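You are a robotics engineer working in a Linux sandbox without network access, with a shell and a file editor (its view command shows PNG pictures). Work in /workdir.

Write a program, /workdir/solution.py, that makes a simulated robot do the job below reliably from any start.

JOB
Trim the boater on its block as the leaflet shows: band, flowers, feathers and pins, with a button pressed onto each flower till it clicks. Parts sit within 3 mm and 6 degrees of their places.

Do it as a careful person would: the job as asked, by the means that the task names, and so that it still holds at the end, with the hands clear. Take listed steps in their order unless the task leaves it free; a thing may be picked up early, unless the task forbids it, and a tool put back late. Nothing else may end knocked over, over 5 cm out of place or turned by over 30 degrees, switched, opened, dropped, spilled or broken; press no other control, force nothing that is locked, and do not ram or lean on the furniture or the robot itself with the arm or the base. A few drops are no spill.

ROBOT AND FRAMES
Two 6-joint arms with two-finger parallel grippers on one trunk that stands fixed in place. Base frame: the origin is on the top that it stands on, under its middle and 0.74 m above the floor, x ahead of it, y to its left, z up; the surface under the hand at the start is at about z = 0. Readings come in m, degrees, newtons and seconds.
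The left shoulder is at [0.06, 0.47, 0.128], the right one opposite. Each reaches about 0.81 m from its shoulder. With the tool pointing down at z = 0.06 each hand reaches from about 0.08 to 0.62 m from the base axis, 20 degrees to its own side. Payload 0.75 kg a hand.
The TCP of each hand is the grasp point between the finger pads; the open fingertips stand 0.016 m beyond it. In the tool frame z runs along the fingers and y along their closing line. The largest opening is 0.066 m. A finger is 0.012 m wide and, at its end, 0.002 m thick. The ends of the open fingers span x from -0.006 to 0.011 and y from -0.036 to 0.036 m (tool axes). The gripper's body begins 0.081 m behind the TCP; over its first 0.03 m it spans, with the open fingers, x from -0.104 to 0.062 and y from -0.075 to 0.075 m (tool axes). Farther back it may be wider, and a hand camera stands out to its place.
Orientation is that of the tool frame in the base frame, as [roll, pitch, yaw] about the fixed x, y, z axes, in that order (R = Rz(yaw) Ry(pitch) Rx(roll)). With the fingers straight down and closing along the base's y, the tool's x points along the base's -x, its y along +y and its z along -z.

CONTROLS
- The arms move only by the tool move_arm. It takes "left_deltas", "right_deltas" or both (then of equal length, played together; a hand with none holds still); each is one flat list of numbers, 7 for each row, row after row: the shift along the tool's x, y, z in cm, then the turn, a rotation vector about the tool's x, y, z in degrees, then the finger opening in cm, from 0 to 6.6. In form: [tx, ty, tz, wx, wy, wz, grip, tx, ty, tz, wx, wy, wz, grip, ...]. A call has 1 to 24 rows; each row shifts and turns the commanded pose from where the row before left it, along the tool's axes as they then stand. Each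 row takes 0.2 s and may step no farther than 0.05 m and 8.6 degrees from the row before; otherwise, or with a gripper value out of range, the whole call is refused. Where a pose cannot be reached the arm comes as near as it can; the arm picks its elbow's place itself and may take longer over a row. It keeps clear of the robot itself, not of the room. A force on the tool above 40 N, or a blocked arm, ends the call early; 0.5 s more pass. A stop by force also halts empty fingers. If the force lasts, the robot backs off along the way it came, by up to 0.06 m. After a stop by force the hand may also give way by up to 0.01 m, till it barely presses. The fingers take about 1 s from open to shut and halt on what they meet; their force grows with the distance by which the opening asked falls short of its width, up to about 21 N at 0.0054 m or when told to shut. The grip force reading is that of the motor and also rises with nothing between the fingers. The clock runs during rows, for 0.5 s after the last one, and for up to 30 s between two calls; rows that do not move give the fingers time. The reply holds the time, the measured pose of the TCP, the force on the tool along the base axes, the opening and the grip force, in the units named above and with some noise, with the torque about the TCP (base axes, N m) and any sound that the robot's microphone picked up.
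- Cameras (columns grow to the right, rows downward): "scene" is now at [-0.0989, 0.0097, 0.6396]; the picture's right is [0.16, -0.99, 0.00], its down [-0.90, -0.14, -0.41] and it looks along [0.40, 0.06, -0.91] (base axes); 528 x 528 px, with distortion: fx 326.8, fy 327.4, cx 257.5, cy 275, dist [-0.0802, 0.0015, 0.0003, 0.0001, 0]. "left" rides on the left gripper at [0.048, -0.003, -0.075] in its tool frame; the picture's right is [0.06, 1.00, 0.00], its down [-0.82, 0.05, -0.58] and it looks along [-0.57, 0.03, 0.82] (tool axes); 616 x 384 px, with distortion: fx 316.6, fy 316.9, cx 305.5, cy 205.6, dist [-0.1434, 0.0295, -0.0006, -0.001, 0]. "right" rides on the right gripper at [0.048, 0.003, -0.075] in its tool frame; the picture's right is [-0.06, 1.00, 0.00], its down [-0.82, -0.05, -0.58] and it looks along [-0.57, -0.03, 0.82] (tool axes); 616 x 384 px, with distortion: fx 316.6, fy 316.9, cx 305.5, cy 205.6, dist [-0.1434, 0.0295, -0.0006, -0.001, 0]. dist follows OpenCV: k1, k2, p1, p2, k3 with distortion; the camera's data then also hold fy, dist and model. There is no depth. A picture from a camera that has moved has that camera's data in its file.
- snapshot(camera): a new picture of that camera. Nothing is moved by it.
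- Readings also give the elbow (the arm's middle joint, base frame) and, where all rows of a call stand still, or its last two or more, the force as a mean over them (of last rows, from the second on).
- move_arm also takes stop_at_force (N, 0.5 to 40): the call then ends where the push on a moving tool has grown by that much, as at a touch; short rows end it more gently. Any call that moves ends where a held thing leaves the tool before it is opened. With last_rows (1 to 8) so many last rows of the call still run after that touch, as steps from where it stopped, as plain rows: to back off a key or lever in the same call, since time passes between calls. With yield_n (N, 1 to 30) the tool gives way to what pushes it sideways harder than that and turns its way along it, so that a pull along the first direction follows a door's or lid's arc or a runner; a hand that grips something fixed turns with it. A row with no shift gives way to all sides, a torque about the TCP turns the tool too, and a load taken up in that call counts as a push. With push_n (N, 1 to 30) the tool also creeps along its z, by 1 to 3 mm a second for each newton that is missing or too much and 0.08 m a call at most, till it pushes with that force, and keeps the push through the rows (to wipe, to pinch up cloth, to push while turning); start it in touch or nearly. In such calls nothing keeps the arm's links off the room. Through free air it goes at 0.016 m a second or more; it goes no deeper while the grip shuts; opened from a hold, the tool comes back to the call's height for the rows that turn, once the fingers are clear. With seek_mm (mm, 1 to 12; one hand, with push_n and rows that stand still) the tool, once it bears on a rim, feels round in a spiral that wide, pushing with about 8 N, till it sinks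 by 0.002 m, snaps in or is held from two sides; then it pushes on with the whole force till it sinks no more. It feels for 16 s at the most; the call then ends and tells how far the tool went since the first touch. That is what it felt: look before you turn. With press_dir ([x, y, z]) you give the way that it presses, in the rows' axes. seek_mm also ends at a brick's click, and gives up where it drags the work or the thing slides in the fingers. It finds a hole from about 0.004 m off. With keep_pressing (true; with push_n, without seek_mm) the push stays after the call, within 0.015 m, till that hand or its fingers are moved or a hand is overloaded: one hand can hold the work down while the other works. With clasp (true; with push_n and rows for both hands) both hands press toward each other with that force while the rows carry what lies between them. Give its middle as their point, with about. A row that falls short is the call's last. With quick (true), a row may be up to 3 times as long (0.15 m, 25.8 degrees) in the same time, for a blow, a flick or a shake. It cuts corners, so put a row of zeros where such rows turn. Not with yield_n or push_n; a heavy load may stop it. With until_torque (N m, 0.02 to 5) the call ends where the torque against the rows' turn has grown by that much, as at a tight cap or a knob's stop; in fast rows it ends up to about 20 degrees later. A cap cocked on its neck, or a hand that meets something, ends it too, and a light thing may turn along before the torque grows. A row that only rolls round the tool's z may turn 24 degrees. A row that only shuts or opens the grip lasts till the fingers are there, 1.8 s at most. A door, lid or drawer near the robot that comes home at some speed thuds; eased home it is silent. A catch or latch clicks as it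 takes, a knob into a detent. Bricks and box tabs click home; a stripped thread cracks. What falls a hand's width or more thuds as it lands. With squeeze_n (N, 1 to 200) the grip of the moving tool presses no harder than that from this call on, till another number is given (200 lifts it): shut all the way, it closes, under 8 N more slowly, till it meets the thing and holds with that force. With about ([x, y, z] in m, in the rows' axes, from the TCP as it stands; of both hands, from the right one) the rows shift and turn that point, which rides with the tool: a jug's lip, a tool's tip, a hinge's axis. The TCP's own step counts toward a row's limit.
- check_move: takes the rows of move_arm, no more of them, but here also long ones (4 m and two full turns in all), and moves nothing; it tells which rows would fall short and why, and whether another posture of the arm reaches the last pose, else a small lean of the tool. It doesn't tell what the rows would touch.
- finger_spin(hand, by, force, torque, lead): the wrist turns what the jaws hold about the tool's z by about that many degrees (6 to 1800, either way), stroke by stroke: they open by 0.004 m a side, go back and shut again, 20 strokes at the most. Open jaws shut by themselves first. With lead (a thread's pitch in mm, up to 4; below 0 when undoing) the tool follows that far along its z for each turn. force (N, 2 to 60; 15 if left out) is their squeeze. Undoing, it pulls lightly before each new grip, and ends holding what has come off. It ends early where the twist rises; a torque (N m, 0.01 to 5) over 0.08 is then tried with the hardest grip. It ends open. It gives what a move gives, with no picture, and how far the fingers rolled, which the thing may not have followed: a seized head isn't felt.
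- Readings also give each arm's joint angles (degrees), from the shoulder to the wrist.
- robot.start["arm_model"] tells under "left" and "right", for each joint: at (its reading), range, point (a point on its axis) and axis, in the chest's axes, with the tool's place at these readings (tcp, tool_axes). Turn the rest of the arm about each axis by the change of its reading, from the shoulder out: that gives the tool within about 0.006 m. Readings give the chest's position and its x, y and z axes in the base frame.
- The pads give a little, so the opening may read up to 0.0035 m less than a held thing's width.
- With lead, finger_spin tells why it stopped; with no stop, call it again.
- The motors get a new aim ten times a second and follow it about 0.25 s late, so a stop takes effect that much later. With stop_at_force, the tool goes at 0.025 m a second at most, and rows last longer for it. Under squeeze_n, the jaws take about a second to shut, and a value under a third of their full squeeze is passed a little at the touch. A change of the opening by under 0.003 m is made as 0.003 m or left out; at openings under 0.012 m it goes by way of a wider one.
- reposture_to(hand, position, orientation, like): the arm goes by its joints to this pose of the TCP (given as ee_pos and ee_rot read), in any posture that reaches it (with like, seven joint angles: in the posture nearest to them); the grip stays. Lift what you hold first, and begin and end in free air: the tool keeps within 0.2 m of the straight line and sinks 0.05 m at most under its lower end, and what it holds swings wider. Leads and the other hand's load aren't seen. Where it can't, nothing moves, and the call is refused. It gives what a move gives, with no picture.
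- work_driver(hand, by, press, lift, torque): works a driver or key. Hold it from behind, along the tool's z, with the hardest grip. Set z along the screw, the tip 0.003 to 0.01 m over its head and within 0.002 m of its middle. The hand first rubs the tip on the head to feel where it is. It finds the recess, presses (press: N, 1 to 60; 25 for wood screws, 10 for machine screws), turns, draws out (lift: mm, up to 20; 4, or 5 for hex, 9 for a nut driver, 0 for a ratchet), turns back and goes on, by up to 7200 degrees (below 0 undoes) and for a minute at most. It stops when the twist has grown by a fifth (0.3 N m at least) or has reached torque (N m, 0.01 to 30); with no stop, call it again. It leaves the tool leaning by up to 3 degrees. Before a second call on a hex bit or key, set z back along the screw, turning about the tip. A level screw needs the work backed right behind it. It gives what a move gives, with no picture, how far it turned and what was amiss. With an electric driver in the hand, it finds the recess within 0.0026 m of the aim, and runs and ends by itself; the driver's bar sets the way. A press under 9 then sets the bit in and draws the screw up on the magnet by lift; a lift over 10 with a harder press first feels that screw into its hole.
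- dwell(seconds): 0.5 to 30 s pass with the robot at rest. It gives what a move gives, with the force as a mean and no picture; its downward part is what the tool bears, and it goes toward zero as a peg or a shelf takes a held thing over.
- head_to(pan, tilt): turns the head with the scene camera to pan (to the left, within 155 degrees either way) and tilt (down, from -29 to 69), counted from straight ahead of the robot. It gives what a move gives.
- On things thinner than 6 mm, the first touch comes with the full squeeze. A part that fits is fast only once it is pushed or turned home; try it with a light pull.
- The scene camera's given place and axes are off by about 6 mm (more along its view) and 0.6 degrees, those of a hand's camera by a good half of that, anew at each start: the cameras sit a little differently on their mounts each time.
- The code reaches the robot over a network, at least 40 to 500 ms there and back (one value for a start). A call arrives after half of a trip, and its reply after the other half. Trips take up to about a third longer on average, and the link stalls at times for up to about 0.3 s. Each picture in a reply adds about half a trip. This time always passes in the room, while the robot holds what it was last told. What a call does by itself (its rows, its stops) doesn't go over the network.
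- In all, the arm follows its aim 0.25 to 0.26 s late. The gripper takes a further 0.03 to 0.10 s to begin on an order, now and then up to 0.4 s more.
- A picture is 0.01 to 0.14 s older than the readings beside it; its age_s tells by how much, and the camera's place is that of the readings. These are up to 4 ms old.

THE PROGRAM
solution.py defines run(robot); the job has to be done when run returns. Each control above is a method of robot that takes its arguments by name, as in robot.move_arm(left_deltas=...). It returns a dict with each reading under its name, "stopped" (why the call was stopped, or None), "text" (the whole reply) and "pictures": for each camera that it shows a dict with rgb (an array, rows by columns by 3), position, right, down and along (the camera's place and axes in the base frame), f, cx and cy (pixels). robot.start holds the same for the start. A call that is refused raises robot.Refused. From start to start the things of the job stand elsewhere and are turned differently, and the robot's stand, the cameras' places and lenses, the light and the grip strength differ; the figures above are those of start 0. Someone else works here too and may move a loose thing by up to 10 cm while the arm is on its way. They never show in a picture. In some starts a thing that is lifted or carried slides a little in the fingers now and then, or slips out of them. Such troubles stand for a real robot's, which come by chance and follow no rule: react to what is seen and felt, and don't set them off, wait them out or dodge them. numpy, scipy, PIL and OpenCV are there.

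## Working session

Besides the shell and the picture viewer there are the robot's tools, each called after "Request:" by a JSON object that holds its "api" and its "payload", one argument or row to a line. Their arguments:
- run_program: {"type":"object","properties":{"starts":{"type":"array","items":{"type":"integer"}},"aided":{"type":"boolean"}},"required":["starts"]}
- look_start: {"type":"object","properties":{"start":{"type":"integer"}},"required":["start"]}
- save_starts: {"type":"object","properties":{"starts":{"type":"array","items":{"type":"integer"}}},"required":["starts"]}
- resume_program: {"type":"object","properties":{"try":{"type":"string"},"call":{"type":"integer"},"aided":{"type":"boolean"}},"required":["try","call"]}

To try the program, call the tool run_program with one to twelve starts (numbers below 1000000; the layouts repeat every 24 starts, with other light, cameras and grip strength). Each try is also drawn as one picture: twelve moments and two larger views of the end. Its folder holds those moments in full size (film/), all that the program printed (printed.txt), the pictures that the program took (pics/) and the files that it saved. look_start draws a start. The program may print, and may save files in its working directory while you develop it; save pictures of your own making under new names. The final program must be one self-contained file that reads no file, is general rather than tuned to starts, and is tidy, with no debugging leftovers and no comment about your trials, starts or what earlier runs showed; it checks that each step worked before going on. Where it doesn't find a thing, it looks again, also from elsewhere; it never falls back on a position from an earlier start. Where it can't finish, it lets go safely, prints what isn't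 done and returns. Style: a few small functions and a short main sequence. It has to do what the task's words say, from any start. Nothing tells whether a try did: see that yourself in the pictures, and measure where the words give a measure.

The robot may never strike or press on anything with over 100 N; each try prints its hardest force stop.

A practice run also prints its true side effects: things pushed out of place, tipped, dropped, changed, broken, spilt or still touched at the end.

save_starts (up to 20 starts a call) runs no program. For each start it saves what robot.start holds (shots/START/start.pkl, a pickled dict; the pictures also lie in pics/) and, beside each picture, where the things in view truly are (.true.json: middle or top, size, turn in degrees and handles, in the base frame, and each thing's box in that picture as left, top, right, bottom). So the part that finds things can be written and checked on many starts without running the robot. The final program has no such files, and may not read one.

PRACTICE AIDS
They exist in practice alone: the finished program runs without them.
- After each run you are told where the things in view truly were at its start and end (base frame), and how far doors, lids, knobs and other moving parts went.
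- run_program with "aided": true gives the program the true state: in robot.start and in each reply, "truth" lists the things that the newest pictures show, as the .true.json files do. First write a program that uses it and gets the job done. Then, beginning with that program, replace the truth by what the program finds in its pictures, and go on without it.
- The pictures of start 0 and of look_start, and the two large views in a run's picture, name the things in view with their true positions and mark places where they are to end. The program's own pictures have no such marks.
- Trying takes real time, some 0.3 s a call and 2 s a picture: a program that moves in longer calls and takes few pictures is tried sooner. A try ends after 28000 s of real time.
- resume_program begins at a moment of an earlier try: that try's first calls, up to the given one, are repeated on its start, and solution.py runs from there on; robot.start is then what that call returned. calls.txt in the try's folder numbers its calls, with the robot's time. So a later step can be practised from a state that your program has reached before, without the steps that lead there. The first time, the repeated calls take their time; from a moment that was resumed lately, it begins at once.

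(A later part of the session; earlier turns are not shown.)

Request:
{"api": "run_program", "payload": {
  "starts": [540,542,549,550,551,552,553,554,555,556,557,558]
}}

```text
start 540: the program ran to its end; ended at 1431 s after 700 calls; force stops 0; side effects: none; picture: runs/065_start540/film.png
truly, at the start (base frame, m): navy hat band middle [0.197, 0.283, 0.013], turned -104.0 degrees; green feather middle [0.413, 0.322, 0.07], turned -90.0 degrees; pearl hat pin middle [0.412, 0.222, 0.038], turned -90.0 degrees; purple feather middle [0.413, 0.272, 0.07], turned -90.0 degrees; pearl hat pin middle [0.412, 0.172, 0.038], turned -90.0 degrees; red felt flower middle [0.412, -0.287, 0.006], turned -137.0 degrees; yellow felt flower middle [0.244, -0.305, 0.006], turned 81.0 degrees; pink felt flower middle [0.147, -0.174, 0.006], turned -128.0 degrees; blue felt flower middle [0.155, -0.04, 0.006], turned -116.0 degrees; gilt press button middle [0.18, -0.109, 0.007], turned 19.0 degrees; gilt press button middle [0.536, -0.446, 0.007], turned -4.0 degrees; gilt press button middle [0.187, -0.426, 0.007], turned -79.0 degrees; gilt press button middle [0.342, -0.207, 0.007], turned 164.0 degrees; plain boater middle [0.342, -0.03, 0.055], turned -90.0 degrees; feather holder middle [0.412, 0.247, 0.014], turned -90.0 degrees; leaflet middle [0.576, 0.26, 0.133], turned 90.0 degrees
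truly, at the end (base frame, m): navy hat band middle [0.342, -0.034, 0.038], turned -89.0 degrees; green feather middle [0.324, -0.123, 0.093], turned 1.0 degrees; pearl hat pin middle [0.36, 0.065, 0.061], turned -122.0 degrees; purple feather middle [0.362, -0.122, 0.093], turned 2.0 degrees; pearl hat pin middle [0.322, 0.064, 0.061], turned -103.0 degrees; red felt flower middle [0.281, 0.057, 0.031], turned 151.0 degrees; yellow felt flower middle [0.246, 0.002, 0.031], turned 90.0 degrees; pink felt flower middle [0.247, -0.066, 0.031], turned -89.0 degrees; blue felt flower middle [0.283, -0.12, 0.031], turned -150.0 degrees; gilt press button middle [0.281, 0.057, 0.044], turned -43.0 degrees; gilt press button middle [0.247, -0.066, 0.044], turned 16.0 degrees; gilt press button middle [0.283, -0.12, 0.044], turned 73.0 degrees; gilt press button middle [0.246, 0.003, 0.044], turned 107.0 degrees; long brim piece middle [0.34, -0.52, 0.012], turned 0.0 degrees; short brim piece middle [0.34, -0.44, 0.012], turned 90.0 degrees; short brim piece middle [0.34, -0.6, 0.012], turned 90.0 degrees
[320] the right arm was stopped: a pose was out of reach; trying again
[700] The boater is trimmed.
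[700] calls 700 pictures 163 time 1431.0 cpu 269 MB 836

start 542: the program ran to its end; ended at 1385 s after 760 calls; force stops 0; side effects: none; picture: runs/065_start542/film.png
truly, at the start (base frame, m): navy hat band middle [0.206, 0.282, 0.013], turned -21.0 degrees; green feather middle [0.38, 0.431, 0.07], turned -72.0 degrees; pearl hat pin middle [0.409, 0.335, 0.038], turned -72.0 degrees; purple feather middle [0.395, 0.383, 0.07], turned -72.0 degrees; pearl hat pin middle [0.425, 0.288, 0.038], turned -72.0 degrees; red felt flower middle [0.156, -0.123, 0.006], turned 66.0 degrees; yellow felt flower middle [0.196, -0.299, 0.006], turned 30.0 degrees; pink felt flower middle [0.309, -0.203, 0.006], turned 117.0 degrees; blue felt flower middle [0.307, -0.313, 0.006], turned 110.0 degrees; gilt press button middle [0.393, -0.152, 0.007], turned 35.0 degrees; gilt press button middle [0.384, -0.25, 0.007], turned 62.0 degrees; gilt press button middle [0.226, -0.196, 0.007], turned -20.0 degrees; gilt press button middle [0.401, -0.205, 0.007], turned -169.0 degrees; plain boater middle [0.342, 0.02, 0.055], turned -90.0 degrees; leaflet middle [0.59, -0.183, 0.133], turned -91.0 degrees; feather holder middle [0.402, 0.359, 0.014], turned -72.0 degrees
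truly, at the end (base frame, m): navy hat band middle [0.343, 0.016, 0.038], turned -90.0 degrees; green feather middle [0.323, -0.072, 0.093], turned 0.0 degrees; pearl hat pin middle [0.362, 0.115, 0.061], turned -109.0 degrees; purple feather middle [0.361, -0.072, 0.093], turned 3.0 degrees; pearl hat pin middle [0.324, 0.115, 0.061], turned -79.0 degrees; red felt flower middle [0.282, 0.109, 0.031], turned 90.0 degrees; yellow felt flower middle [0.247, 0.054, 0.031], turned 88.0 degrees; pink felt flower middle [0.246, -0.014, 0.031], turned -151.0 degrees; blue felt flower middle [0.281, -0.069, 0.031], turned 149.0 degrees; gilt press button middle [0.246, -0.014, 0.044], turned 78.0 degrees; gilt press button middle [0.281, -0.069, 0.044], turned 136.0 degrees; gilt press button middle [0.246, 0.055, 0.044], turned -124.0 degrees; gilt press button middle [0.282, 0.109, 0.044], turned -78.0 degrees; long brim piece middle [0.34, -0.47, 0.012], turned 0.0 degrees; short brim piece middle [0.34, -0.55, 0.012], turned 90.0 degrees; short brim piece middle [0.34, -0.39, 0.012], turned 90.0 degrees
[225] the blue flower is not where it was; trying again
[760] The boater is trimmed.
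[760] calls 760 pictures 167 time 1384.8 cpu 278 MB 956

start 549: the program ran to its end; ended at 1417 s after 716 calls; force stops 1, the hardest at 40 N; side effects: none; picture: runs/065_start549/film.png
truly, at the start (base frame, m): navy hat band middle [0.218, 0.327, 0.013], turned 83.0 degrees; green feather middle [0.378, 0.418, 0.07], turned -83.0 degrees; pearl hat pin middle [0.389, 0.319, 0.038], turned -83.0 degrees; purple feather middle [0.385, 0.369, 0.07], turned -83.0 degrees; pearl hat pin middle [0.396, 0.269, 0.038], turned -83.0 degrees; red felt flower middle [0.134, -0.141, 0.006], turned -150.0 degrees; yellow felt flower middle [0.38, -0.128, 0.006], turned -25.0 degrees; pink felt flower middle [0.142, -0.034, 0.006], turned -33.0 degrees; blue felt flower middle [0.22, -0.208, 0.006], turned 90.0 degrees; gilt press button middle [0.407, 0.183, 0.007], turned 108.0 degrees; gilt press button middle [0.288, -0.215, 0.007], turned 18.0 degrees; gilt press button middle [0.41, -0.322, 0.007], turned 157.0 degrees; gilt press button middle [0.175, -0.256, 0.007], turned 90.0 degrees; plain boater middle [0.342, 0.02, 0.055], turned -90.0 degrees; feather holder middle [0.386, 0.344, 0.014], turned -83.0 degrees; leaflet middle [0.594, -0.171, 0.133], turned -93.0 degrees
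truly, at the end (base frame, m): navy hat band middle [0.343, 0.015, 0.038], turned -90.0 degrees; green feather middle [0.324, -0.074, 0.093], turned -1.0 degrees; pearl hat pin middle [0.362, 0.114, 0.061], turned -120.0 degrees; purple feather middle [0.362, -0.072, 0.093], turned 2.0 degrees; pearl hat pin middle [0.324, 0.114, 0.061], turned -105.0 degrees; red felt flower middle [0.281, 0.107, 0.031], turned -91.0 degrees; yellow felt flower middle [0.247, 0.054, 0.031], turned -149.0 degrees; pink felt flower middle [0.247, -0.015, 0.031], turned 30.0 degrees; blue felt flower middle [0.282, -0.069, 0.031], turned 91.0 degrees; gilt press button middle [0.281, 0.108, 0.044], turned 92.0 degrees; gilt press button middle [0.282, -0.069, 0.044], turned 94.0 degrees; gilt press button middle [0.246, 0.054, 0.044], turned 82.0 degrees; gilt press button middle [0.247, -0.015, 0.044], turned 108.0 degrees; long brim piece middle [0.34, -0.47, 0.012], turned 0.0 degrees; short brim piece middle [0.34, -0.55, 0.012], turned 90.0 degrees; short brim piece middle [0.34, -0.39, 0.012], turned 90.0 degrees
[361] the right arm was stopped: stopped in row 4 (right hand): the force on the tool passed its limit at 40 N (the readings are from after the stop); the commanded pose is now the measured one; trying again
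[716] The boater is trimmed.
[716] calls 716 pictures 162 time 1416.7 cpu 273 MB 249

start 550: the program ran to its end; ended at 2052 s after 831 calls; force stops 0; side effects: none; picture: runs/065_start550/film.png
truly, at the start (base frame, m): navy hat band middle [0.136, 0.235, 0.013], turned 175.0 degrees; green feather middle [0.382, 0.335, 0.07], turned -90.0 degrees; pearl hat pin middle [0.38, 0.235, 0.038], turned -90.0 degrees; purple feather middle [0.382, 0.285, 0.07], turned -90.0 degrees; pearl hat pin middle [0.38, 0.185, 0.038], turned -90.0 degrees; red felt flower middle [0.105, -0.079, 0.006], turned -92.0 degrees; yellow felt flower middle [0.374, -0.165, 0.006], turned 110.0 degrees; pink felt flower middle [0.038, -0.245, 0.006], turned -173.0 degrees; blue felt flower middle [0.312, -0.299, 0.006], turned 22.0 degrees; gilt press button middle [0.216, -0.164, 0.007], turned -122.0 degrees; gilt press button middle [0.3, -0.195, 0.007], turned -172.0 degrees; gilt press button middle [0.05, -0.144, 0.007], turned -75.0 degrees; gilt press button middle [0.112, -0.2, 0.007], turned 121.0 degrees; plain boater middle [0.292, -0.03, 0.055], turned -90.0 degrees; feather holder middle [0.38, 0.26, 0.014], turned -90.0 degrees; leaflet middle [0.526, 0.26, 0.133], turned 90.0 degrees
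truly, at the end (base frame, m): navy hat band middle [0.291, -0.034, 0.043], turned -90.0 degrees; green feather middle [0.382, 0.335, 0.07], turned -90.0 degrees; pearl hat pin middle [0.38, 0.235, 0.038], turned -90.0 degrees; purple feather middle [0.382, 0.285, 0.07], turned -90.0 degrees; pearl hat pin middle [0.38, 0.185, 0.038], turned -90.0 degrees; red felt flower middle [0.22, 0.049, 0.029], turned -135.0 degrees; yellow felt flower middle [0.196, 0.005, 0.039], turned 150.0 degrees; pink felt flower middle [0.195, -0.064, 0.036], turned -147.0 degrees; blue felt flower middle [0.232, -0.119, 0.034], turned 91.0 degrees; gilt press button middle [0.196, 0.004, 0.052], turned 179.0 degrees; gilt press button middle [0.231, 0.058, 0.053], turned -142.0 degrees; gilt press button middle [0.196, -0.065, 0.049], turned -58.0 degrees; gilt press button middle [0.231, -0.119, 0.047], turned 169.0 degrees; long brim piece middle [0.29, -0.52, 0.012], turned 0.0 degrees; short brim piece middle [0.29, -0.44, 0.012], turned 90.0 degrees; short brim piece middle [0.29, -0.6, 0.012], turned 90.0 degrees
[268] the hat was not where it was believed; trying again
[354] the red flower's button does not go home; trying again
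[618] the blue flower's button did not click; trying again
[652] the red flower is not where it was; trying again
[674] the right arm was stopped: stopped in row 5 (right hand): the held thing left the tool; the commanded pose is now the measured one; trying again
[698] the right arm was stopped: stopped in row 5 (right hand): the held thing left the tool; the commanded pose is now the measured one; trying again
[735] the right arm was stopped: stopped in row 4 (right hand): the held thing left the tool; the commanded pose is now the measured one; trying again
[764] the left arm was stopped: stopped in row 4 (left hand): the held thing left the tool; the commanded pose is now the measured one; trying again
[805] the left arm was stopped: stopped in row 4 (left hand): the held thing left the tool; the commanded pose is now the measured one; trying again
[820] the right arm was stopped: a pose was out of reach; trying again
[830] the red flower is not where it was; trying again
[831] Not done or not confirmed: red flower, yellow flower, pink flower, blue flower, band, first pin, second pin, green feather, purple feather
[831] calls 831 pictures 190 time 2052.2 cpu 572 MB 718

start 551: the program ran to its end; ended at 1311 s after 649 calls; force stops 0; side effects: none; picture: runs/065_start551/film.png
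truly, at the start (base frame, m): navy hat band middle [0.149, 0.288, 0.013], turned -141.0 degrees; green feather middle [0.379, 0.316, 0.07], turned -88.0 degrees; pearl hat pin middle [0.381, 0.216, 0.038], turned -88.0 degrees; purple feather middle [0.381, 0.266, 0.07], turned -88.0 degrees; pearl hat pin middle [0.383, 0.166, 0.038], turned -88.0 degrees; red felt flower middle [0.09, -0.173, 0.006], turned 86.0 degrees; yellow felt flower middle [0.367, -0.267, 0.006], turned -63.0 degrees; pink felt flower middle [0.389, -0.362, 0.006], turned -158.0 degrees; blue felt flower middle [0.193, -0.227, 0.006], turned -44.0 degrees; gilt press button middle [0.091, 0.042, 0.007], turned -12.0 degrees; gilt press button middle [0.266, -0.187, 0.007], turned 145.0 degrees; gilt press button middle [0.051, -0.283, 0.007], turned 18.0 degrees; gilt press button middle [0.368, -0.193, 0.007], turned 78.0 degrees; plain boater middle [0.292, -0.03, 0.055], turned -90.0 degrees; leaflet middle [0.542, -0.19, 0.133], turned -88.0 degrees; feather holder middle [0.38, 0.241, 0.014], turned -88.0 degrees
truly, at the end (base frame, m): navy hat band middle [0.291, -0.034, 0.038], turned -89.0 degrees; green feather middle [0.273, -0.123, 0.093], turned 3.0 degrees; pearl hat pin middle [0.309, 0.066, 0.061], turned -106.0 degrees; purple feather middle [0.312, -0.122, 0.093], turned 2.0 degrees; pearl hat pin middle [0.27, 0.065, 0.061], turned -43.0 degrees; red felt flower middle [0.23, 0.058, 0.031], turned 151.0 degrees; yellow felt flower middle [0.195, 0.003, 0.031], turned -29.0 degrees; pink felt flower middle [0.196, -0.065, 0.031], turned -30.0 degrees; blue felt flower middle [0.231, -0.12, 0.031], turned -30.0 degrees; gilt press button middle [0.23, 0.058, 0.044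], turned 49.0 degrees; gilt press button middle [0.232, -0.12, 0.044], turned -94.0 degrees; gilt press button middle [0.196, -0.066, 0.044], turned -10.0 degrees; gilt press button middle [0.195, 0.003, 0.044], turned 32.0 degrees; long brim piece middle [0.29, -0.52, 0.012], turned 0.0 degrees; short brim piece middle [0.29, -0.44, 0.012], turned 90.0 degrees; short brim piece middle [0.29, -0.6, 0.012], turned 90.0 degrees
[649] The boater is trimmed.
[649] calls 649 pictures 142 time 1311.2 cpu 262 MB 255

start 552: the program ran to its end; ended at 1537 s after 646 calls; force stops 0; side effects: none; picture: runs/065_start552/film.png
truly, at the start (base frame, m): navy hat band middle [0.162, 0.279, 0.013], turned -178.0 degrees; green feather middle [0.352, 0.391, 0.07], turned -83.0 degrees; pearl hat pin middle [0.362, 0.292, 0.038], turned -83.0 degrees; purple feather middle [0.358, 0.341, 0.07], turned -83.0 degrees; pearl hat pin middle [0.368, 0.242, 0.038], turned -83.0 degrees; red felt flower middle [0.157, -0.089, 0.006], turned -156.0 degrees; yellow felt flower middle [0.096, 0.114, 0.006], turned -107.0 degrees; pink felt flower middle [0.046, -0.182, 0.006], turned -106.0 degrees; blue felt flower middle [0.196, -0.249, 0.006], turned 85.0 degrees; gilt press button middle [0.227, -0.194, 0.007], turned 107.0 degrees; gilt press button middle [0.267, -0.234, 0.007], turned -24.0 degrees; gilt press button middle [0.379, -0.23, 0.007], turned 63.0 degrees; gilt press button middle [0.291, -0.19, 0.007], turned 103.0 degrees; plain boater middle [0.292, 0.02, 0.055], turned -90.0 degrees; feather holder middle [0.359, 0.316, 0.014], turned -83.0 degrees; leaflet middle [0.537, -0.153, 0.133], turned -92.0 degrees
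truly, at the end (base frame, m): navy hat band middle [0.293, 0.015, 0.038], turned -90.0 degrees; green feather middle [0.274, -0.074, 0.093], turned 1.0 degrees; pearl hat pin middle [0.311, 0.114, 0.061], turned -106.0 degrees; purple feather middle [0.313, -0.073, 0.093], turned -1.0 degrees; pearl hat pin middle [0.273, 0.114, 0.061], turned -78.0 degrees; red felt flower middle [0.231, 0.108, 0.031], turned -149.0 degrees; yellow felt flower middle [0.196, 0.054, 0.031], turned -91.0 degrees; pink felt flower middle [0.197, -0.015, 0.031], turned -149.0 degrees; blue felt flower middle [0.232, -0.069, 0.031], turned 91.0 degrees; gilt press button middle [0.196, 0.054, 0.044], turned 49.0 degrees; gilt press button middle [0.232, -0.069, 0.044], turned 50.0 degrees; gilt press button middle [0.197, -0.015, 0.044], turned 123.0 degrees; gilt press button middle [0.231, 0.108, 0.044], turned 137.0 degrees; long brim piece middle [0.29, -0.47, 0.012], turned 0.0 degrees; short brim piece middle [0.29, -0.55, 0.012], turned 90.0 degrees; short brim piece middle [0.29, -0.39, 0.012], turned 90.0 degrees
[646] The boater is trimmed.
[646] calls 646 pictures 146 time 1536.9 cpu 258 MB 256

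start 553: the program ran to its end; ended at 1477 s after 571 calls; force stops 0; side effects: none; picture: runs/065_start553/film.png
truly, at the start (base frame, m): navy hat band middle [0.148, 0.227, 0.013], turned 2.0 degrees; green feather middle [0.37, 0.34, 0.07], turned -89.0 degrees; pearl hat pin middle [0.369, 0.24, 0.038], turned -89.0 degrees; purple feather middle [0.37, 0.29, 0.07], turned -89.0 degrees; pearl hat pin middle [0.37, 0.19, 0.038], turned -89.0 degrees; red felt flower middle [0.105, -0.049, 0.006], turned -14.0 degrees; yellow felt flower middle [0.055, -0.249, 0.006], turned 1.0 degrees; pink felt flower middle [0.393, -0.163, 0.006], turned -178.0 degrees; blue felt flower middle [0.3, -0.285, 0.006], turned -97.0 degrees; gilt press button middle [0.301, -0.21, 0.007], turned 34.0 degrees; gilt press button middle [0.239, -0.276, 0.007], turned -28.0 degrees; gilt press button middle [0.206, -0.223, 0.007], turned 82.0 degrees; gilt press button middle [0.046, -0.162, 0.007], turned 157.0 degrees; plain boater middle [0.292, -0.03, 0.055], turned -90.0 degrees; leaflet middle [0.532, -0.215, 0.133], turned -90.0 degrees; feather holder middle [0.369, 0.265, 0.014], turned -89.0 degrees
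truly, at the end (base frame, m): navy hat band middle [0.291, -0.034, 0.043], turned -90.0 degrees; green feather middle [0.37, 0.34, 0.07], turned -89.0 degrees; pearl hat pin middle [0.369, 0.24, 0.038], turned -89.0 degrees; purple feather middle [0.37, 0.29, 0.07], turned -89.0 degrees; pearl hat pin middle [0.37, 0.19, 0.038], turned -89.0 degrees; red felt flower middle [0.228, 0.053, 0.029], turned 31.0 degrees; yellow felt flower middle [0.195, 0.004, 0.038], turned -93.0 degrees; pink felt flower middle [0.196, -0.064, 0.036], turned -73.0 degrees; blue felt flower middle [0.231, -0.119, 0.034], turned -30.0 degrees; gilt press button middle [0.231, 0.058, 0.053], turned 111.0 degrees; gilt press button middle [0.231, -0.119, 0.047], turned 48.0 degrees; gilt press button middle [0.196, 0.004, 0.051], turned 112.0 degrees; gilt press button middle [0.196, -0.064, 0.049], turned 174.0 degrees; long brim piece middle [0.29, -0.52, 0.012], turned 0.0 degrees; short brim piece middle [0.29, -0.44, 0.012], turned 90.0 degrees; short brim piece middle [0.29, -0.6, 0.012], turned 90.0 degrees
[114] the yellow flower is not where it was; trying again
[446] the red flower is not where it was; trying again
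[467] the right arm was stopped: stopped in row 4 (right hand): the held thing left the tool; the commanded pose is now the measured one; trying again
[501] the right arm was stopped: stopped in row 3 (right hand): the held thing left the tool; the commanded pose is now the measured one; trying again
[503] the right arm was stopped: stopped in row 6 (right hand): the held thing left the tool; the commanded pose is now the measured one; trying again
[529] the left arm was stopped: stopped in row 4 (left hand): the held thing left the tool; the commanded pose is now the measured one; trying again
[548] the red flower is not where it was; trying again
[558] the red flower is not where it was; trying again
[570] the red flower is not where it was; trying again
[571] Not done or not confirmed: red flower, yellow flower, pink flower, blue flower, band, first pin, second pin, green feather, purple feather
[571] calls 571 pictures 136 time 1476.4 cpu 612 MB 241

start 554: the program ran to its end; ended at 1419 s after 699 calls; force stops 0; side effects: none; picture: runs/065_start554/film.png
truly, at the start (base frame, m): navy hat band middle [0.177, 0.261, 0.013], turned 152.0 degrees; green feather middle [0.371, 0.372, 0.07], turned -90.0 degrees; pearl hat pin middle [0.369, 0.272, 0.038], turned -90.0 degrees; purple feather middle [0.371, 0.322, 0.07], turned -90.0 degrees; pearl hat pin middle [0.369, 0.222, 0.038], turned -90.0 degrees; red felt flower middle [0.392, -0.208, 0.006], turned 31.0 degrees; yellow felt flower middle [0.112, -0.025, 0.006], turned 85.0 degrees; pink felt flower middle [0.358, -0.319, 0.006], turned 143.0 degrees; blue felt flower middle [0.128, -0.324, 0.006], turned -169.0 degrees; gilt press button middle [0.169, -0.073, 0.007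], turned -86.0 degrees; gilt press button middle [0.406, -0.385, 0.007], turned -164.0 degrees; gilt press button middle [0.218, -0.248, 0.007], turned -99.0 degrees; gilt press button middle [0.283, -0.32, 0.007], turned 110.0 degrees; plain boater middle [0.292, -0.03, 0.055], turned -90.0 degrees; feather holder middle [0.369, 0.297, 0.014], turned -90.0 degrees; leaflet middle [0.545, -0.244, 0.133], turned -88.0 degrees
truly, at the end (base frame, m): navy hat band middle [0.292, -0.035, 0.038], turned -90.0 degrees; green feather middle [0.274, -0.124, 0.093], turned 3.0 degrees; pearl hat pin middle [0.311, 0.064, 0.061], turned -120.0 degrees; purple feather middle [0.312, -0.123, 0.093], turned 0.0 degrees; pearl hat pin middle [0.273, 0.064, 0.061], turned -93.0 degrees; red felt flower middle [0.231, 0.058, 0.031], turned 90.0 degrees; yellow felt flower middle [0.196, 0.003, 0.031], turned 90.0 degrees; pink felt flower middle [0.197, -0.066, 0.031], turned -89.0 degrees; blue felt flower middle [0.232, -0.12, 0.031], turned -89.0 degrees; gilt press button middle [0.231, 0.058, 0.044], turned 36.0 degrees; gilt press button middle [0.232, -0.12, 0.044], turned -39.0 degrees; gilt press button middle [0.196, 0.003, 0.044], turned -24.0 degrees; gilt press button middle [0.197, -0.066, 0.044], turned 142.0 degrees; long brim piece middle [0.29, -0.52, 0.012], turned 0.0 degrees; short brim piece middle [0.29, -0.44, 0.012], turned 90.0 degrees; short brim piece middle [0.29, -0.6, 0.012], turned 90.0 degrees
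[182] the blue flower is not where it was; trying again
[699] The boater is trimmed.
[699] calls 699 pictures 159 time 1419.2 cpu 289 MB 726

start 555: the program ran to its end; ended at 1621 s after 761 calls; force stops 0; side effects: none; picture: runs/065_start555/film.png
truly, at the start (base frame, m): navy hat band middle [0.192, 0.245, 0.013], turned 81.0 degrees; green feather middle [0.384, 0.337, 0.07], turned -92.0 degrees; pearl hat pin middle [0.379, 0.238, 0.038], turned -92.0 degrees; purple feather middle [0.382, 0.287, 0.07], turned -92.0 degrees; pearl hat pin middle [0.377, 0.188, 0.038], turned -92.0 degrees; red felt flower middle [0.328, -0.312, 0.006], turned 146.0 degrees; yellow felt flower middle [0.051, -0.249, 0.006], turned -162.0 degrees; pink felt flower middle [0.12, 0.034, 0.006], turned -136.0 degrees; blue felt flower middle [0.077, -0.097, 0.006], turned -48.0 degrees; gilt press button middle [0.409, -0.228, 0.007], turned -104.0 degrees; gilt press button middle [0.243, -0.33, 0.007], turned -52.0 degrees; gilt press button middle [0.13, -0.2, 0.007], turned 108.0 degrees; gilt press button middle [0.323, -0.224, 0.007], turned 115.0 degrees; plain boater middle [0.292, -0.03, 0.055], turned -90.0 degrees; feather holder middle [0.38, 0.263, 0.014], turned -92.0 degrees; leaflet middle [0.526, 0.26, 0.133], turned 90.0 degrees
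truly, at the end (base frame, m): navy hat band middle [0.292, -0.036, 0.038], turned -89.0 degrees; green feather middle [0.274, -0.125, 0.093], turned 1.0 degrees; pearl hat pin middle [0.31, 0.064, 0.061], turned -122.0 degrees; purple feather middle [0.312, -0.125, 0.093], turned 1.0 degrees; pearl hat pin middle [0.272, 0.063, 0.061], turned -104.0 degrees; red felt flower middle [0.23, 0.057, 0.031], turned 89.0 degrees; yellow felt flower middle [0.196, 0.001, 0.031], turned 150.0 degrees; pink felt flower middle [0.197, -0.067, 0.031], turned 150.0 degrees; blue felt flower middle [0.234, -0.12, 0.031], turned -149.0 degrees; gilt press button middle [0.23, 0.057, 0.044], turned -28.0 degrees; gilt press button middle [0.234, -0.12, 0.044], turned 23.0 degrees; gilt press button middle [0.197, -0.067, 0.044], turned 151.0 degrees; gilt press button middle [0.196, 0.002, 0.044], turned -154.0 degrees; long brim piece middle [0.29, -0.52, 0.012], turned 0.0 degrees; short brim piece middle [0.29, -0.44, 0.012], turned 90.0 degrees; short brim piece middle [0.29, -0.6, 0.012], turned 90.0 degrees
[377] the pink flower's button is not where it was; trying again
[761] The boater is trimmed.
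[761] calls 761 pictures 171 time 1621.0 cpu 325 MB 260

start 556: the program ran to its end; ended at 1517 s after 800 calls; force stops 0; side effects: none; picture: runs/065_start556/film.png
truly, at the start (base frame, m): navy hat band middle [0.267, 0.457, 0.013], turned -96.0 degrees; green feather middle [0.432, 0.48, 0.07], turned -97.0 degrees; pearl hat pin middle [0.419, 0.38, 0.038], turned -97.0 degrees; purple feather middle [0.426, 0.43, 0.07], turned -97.0 degrees; pearl hat pin middle [0.413, 0.331, 0.038], turned -97.0 degrees; red felt flower middle [0.244, -0.065, 0.006], turned -100.0 degrees; yellow felt flower middle [0.45, -0.211, 0.006], turned 55.0 degrees; pink felt flower middle [0.152, 0.139, 0.006], turned -103.0 degrees; blue felt flower middle [0.345, -0.08, 0.006], turned 159.0 degrees; gilt press button middle [0.417, -0.134, 0.007], turned 50.0 degrees; gilt press button middle [0.466, -0.035, 0.007], turned 17.0 degrees; gilt press button middle [0.342, -0.167, 0.007], turned 67.0 degrees; gilt press button middle [0.283, -0.165, 0.007], turned -9.0 degrees; plain boater middle [0.342, 0.12, 0.055], turned -90.0 degrees; leaflet middle [0.599, -0.107, 0.133], turned -88.0 degrees; short brim piece middle [0.34, -0.29, 0.012], turned 90.0 degrees
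truly, at the end (base frame, m): navy hat band middle [0.342, 0.114, 0.038], turned -90.0 degrees; green feather middle [0.323, 0.025, 0.093], turned -1.0 degrees; pearl hat pin middle [0.362, 0.213, 0.061], turned -117.0 degrees; purple feather middle [0.361, 0.025, 0.093], turned 1.0 degrees; pearl hat pin middle [0.324, 0.213, 0.061], turned -116.0 degrees; red felt flower middle [0.282, 0.209, 0.031], turned -29.0 degrees; yellow felt flower middle [0.247, 0.154, 0.031], turned 150.0 degrees; pink felt flower middle [0.247, 0.086, 0.031], turned -30.0 degrees; blue felt flower middle [0.282, 0.031, 0.031], turned -30.0 degrees; gilt press button middle [0.282, 0.208, 0.044], turned 120.0 degrees; gilt press button middle [0.247, 0.154, 0.044], turned 50.0 degrees; gilt press button middle [0.247, 0.085, 0.044], turned 45.0 degrees; gilt press button middle [0.282, 0.031, 0.044], turned 5.0 degrees; long brim piece middle [0.34, -0.53, 0.012], turned 0.0 degrees; short brim piece middle [0.34, -0.45, 0.012], turned 90.0 degrees; long brim piece middle [0.34, -0.37, 0.012], turned 0.0 degrees
[28] the band is not where it was; trying again
[800] The boater is trimmed.
[800] calls 800 pictures 170 time 1517.1 cpu 297 MB 999

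start 557: the program ran to its end; ended at 1625 s after 820 calls; force stops 0; side effects: none; picture: runs/065_start557/film.png
truly, at the start (base frame, m): navy hat band middle [0.146, 0.231, 0.013], turned 163.0 degrees; green feather middle [0.365, 0.338, 0.07], turned -92.0 degrees; pearl hat pin middle [0.361, 0.238, 0.038], turned -92.0 degrees; purple feather middle [0.364, 0.288, 0.07], turned -92.0 degrees; pearl hat pin middle [0.359, 0.188, 0.038], turned -92.0 degrees; red felt flower middle [0.076, -0.186, 0.006], turned 145.0 degrees; yellow felt flower middle [0.27, -0.364, 0.006], turned 85.0 degrees; pink felt flower middle [0.316, -0.256, 0.006], turned 61.0 degrees; blue felt flower middle [0.122, -0.349, 0.006], turned 109.0 degrees; gilt press button middle [0.197, -0.212, 0.007], turned -17.0 degrees; gilt press button middle [0.394, -0.231, 0.007], turned -145.0 degrees; gilt press button middle [0.242, -0.205, 0.007], turned 99.0 degrees; gilt press button middle [0.151, -0.205, 0.007], turned -12.0 degrees; plain boater middle [0.292, -0.03, 0.055], turned -90.0 degrees; leaflet middle [0.543, -0.256, 0.133], turned -93.0 degrees; feather holder middle [0.361, 0.263, 0.014], turned -92.0 degrees
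truly, at the end (base frame, m): navy hat band middle [0.293, -0.034, 0.038], turned -91.0 degrees; green feather middle [0.272, -0.122, 0.093], turned 1.0 degrees; pearl hat pin middle [0.313, 0.064, 0.061], turned -107.0 degrees; purple feather middle [0.31, -0.123, 0.093], turned 0.0 degrees; pearl hat pin middle [0.275, 0.065, 0.061], turned -78.0 degrees; red felt flower middle [0.234, 0.06, 0.031], turned -92.0 degrees; yellow felt flower middle [0.197, 0.007, 0.031], turned 148.0 degrees; pink felt flower middle [0.196, -0.062, 0.031], turned 147.0 degrees; blue felt flower middle [0.229, -0.117, 0.031], turned -91.0 degrees; gilt press button middle [0.229, -0.117, 0.044], turned 59.0 degrees; gilt press button middle [0.197, 0.007, 0.044], turned -40.0 degrees; gilt press button middle [0.234, 0.061, 0.044], turned -174.0 degrees; gilt press button middle [0.195, -0.061, 0.044], turned -58.0 degrees; long brim piece middle [0.29, -0.52, 0.012], turned 0.0 degrees; short brim piece middle [0.29, -0.44, 0.012], turned 90.0 degrees; short brim piece middle [0.29, -0.6, 0.012], turned 90.0 degrees
[820] The boater is trimmed.
[820] calls 820 pictures 188 time 1624.7 cpu 336 MB 260

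start 558: the program ran to its end; ended at 1402 s after 721 calls; force stops 1, the hardest at 40 N; side effects: none; picture: runs/065_start558/film.png
truly, at the start (base frame, m): navy hat band middle [0.154, 0.247, 0.013], turned -105.0 degrees; green feather middle [0.423, 0.39, 0.07], turned -104.0 degrees; pearl hat pin middle [0.398, 0.293, 0.038], turned -104.0 degrees; purple feather middle [0.412, 0.341, 0.07], turned -104.0 degrees; pearl hat pin middle [0.386, 0.244, 0.038], turned -104.0 degrees; red felt flower middle [0.191, -0.293, 0.006], turned 3.0 degrees; yellow felt flower middle [0.349, -0.273, 0.006], turned -50.0 degrees; pink felt flower middle [0.178, 0.005, 0.006], turned -106.0 degrees; blue felt flower middle [0.414, -0.166, 0.006], turned -84.0 degrees; gilt press button middle [0.153, -0.139, 0.007], turned -160.0 degrees; gilt press button middle [0.453, -0.389, 0.007], turned -32.0 degrees; gilt press button middle [0.279, -0.21, 0.007], turned -179.0 degrees; gilt press button middle [0.365, -0.373, 0.007], turned 104.0 degrees; plain boater middle [0.342, -0.03, 0.055], turned -90.0 degrees; leaflet middle [0.586, -0.219, 0.133], turned -90.0 degrees; short brim piece middle [0.34, -0.44, 0.012], turned 90.0 degrees
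truly, at the end (base frame, m): navy hat band middle [0.342, -0.035, 0.038], turned -89.0 degrees; green feather middle [0.323, -0.124, 0.093], turned 2.0 degrees; pearl hat pin middle [0.36, 0.065, 0.061], turned -90.0 degrees; purple feather middle [0.361, -0.123, 0.093], turned 3.0 degrees; pearl hat pin middle [0.321, 0.064, 0.061], turned -76.0 degrees; red felt flower middle [0.281, 0.057, 0.031], turned -90.0 degrees; yellow felt flower middle [0.247, 0.003, 0.031], turned -31.0 degrees; pink felt flower middle [0.248, -0.066, 0.031], turned -30.0 degrees; blue felt flower middle [0.283, -0.119, 0.031], turned -149.0 degrees; gilt press button middle [0.246, 0.003, 0.044], turned 126.0 degrees; gilt press button middle [0.247, -0.066, 0.044], turned 44.0 degrees; gilt press button middle [0.281, 0.058, 0.044], turned -132.0 degrees; gilt press button middle [0.283, -0.12, 0.044], turned -134.0 degrees; long brim piece middle [0.34, -0.52, 0.012], turned 0.0 degrees; short brim piece middle [0.34, -0.44, 0.012], turned 90.0 degrees; short brim piece middle [0.34, -0.6, 0.012], turned 90.0 degrees
[721] The boater is trimmed.
[721] calls 721 pictures 163 time 1401.8 cpu 264 MB 790
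```

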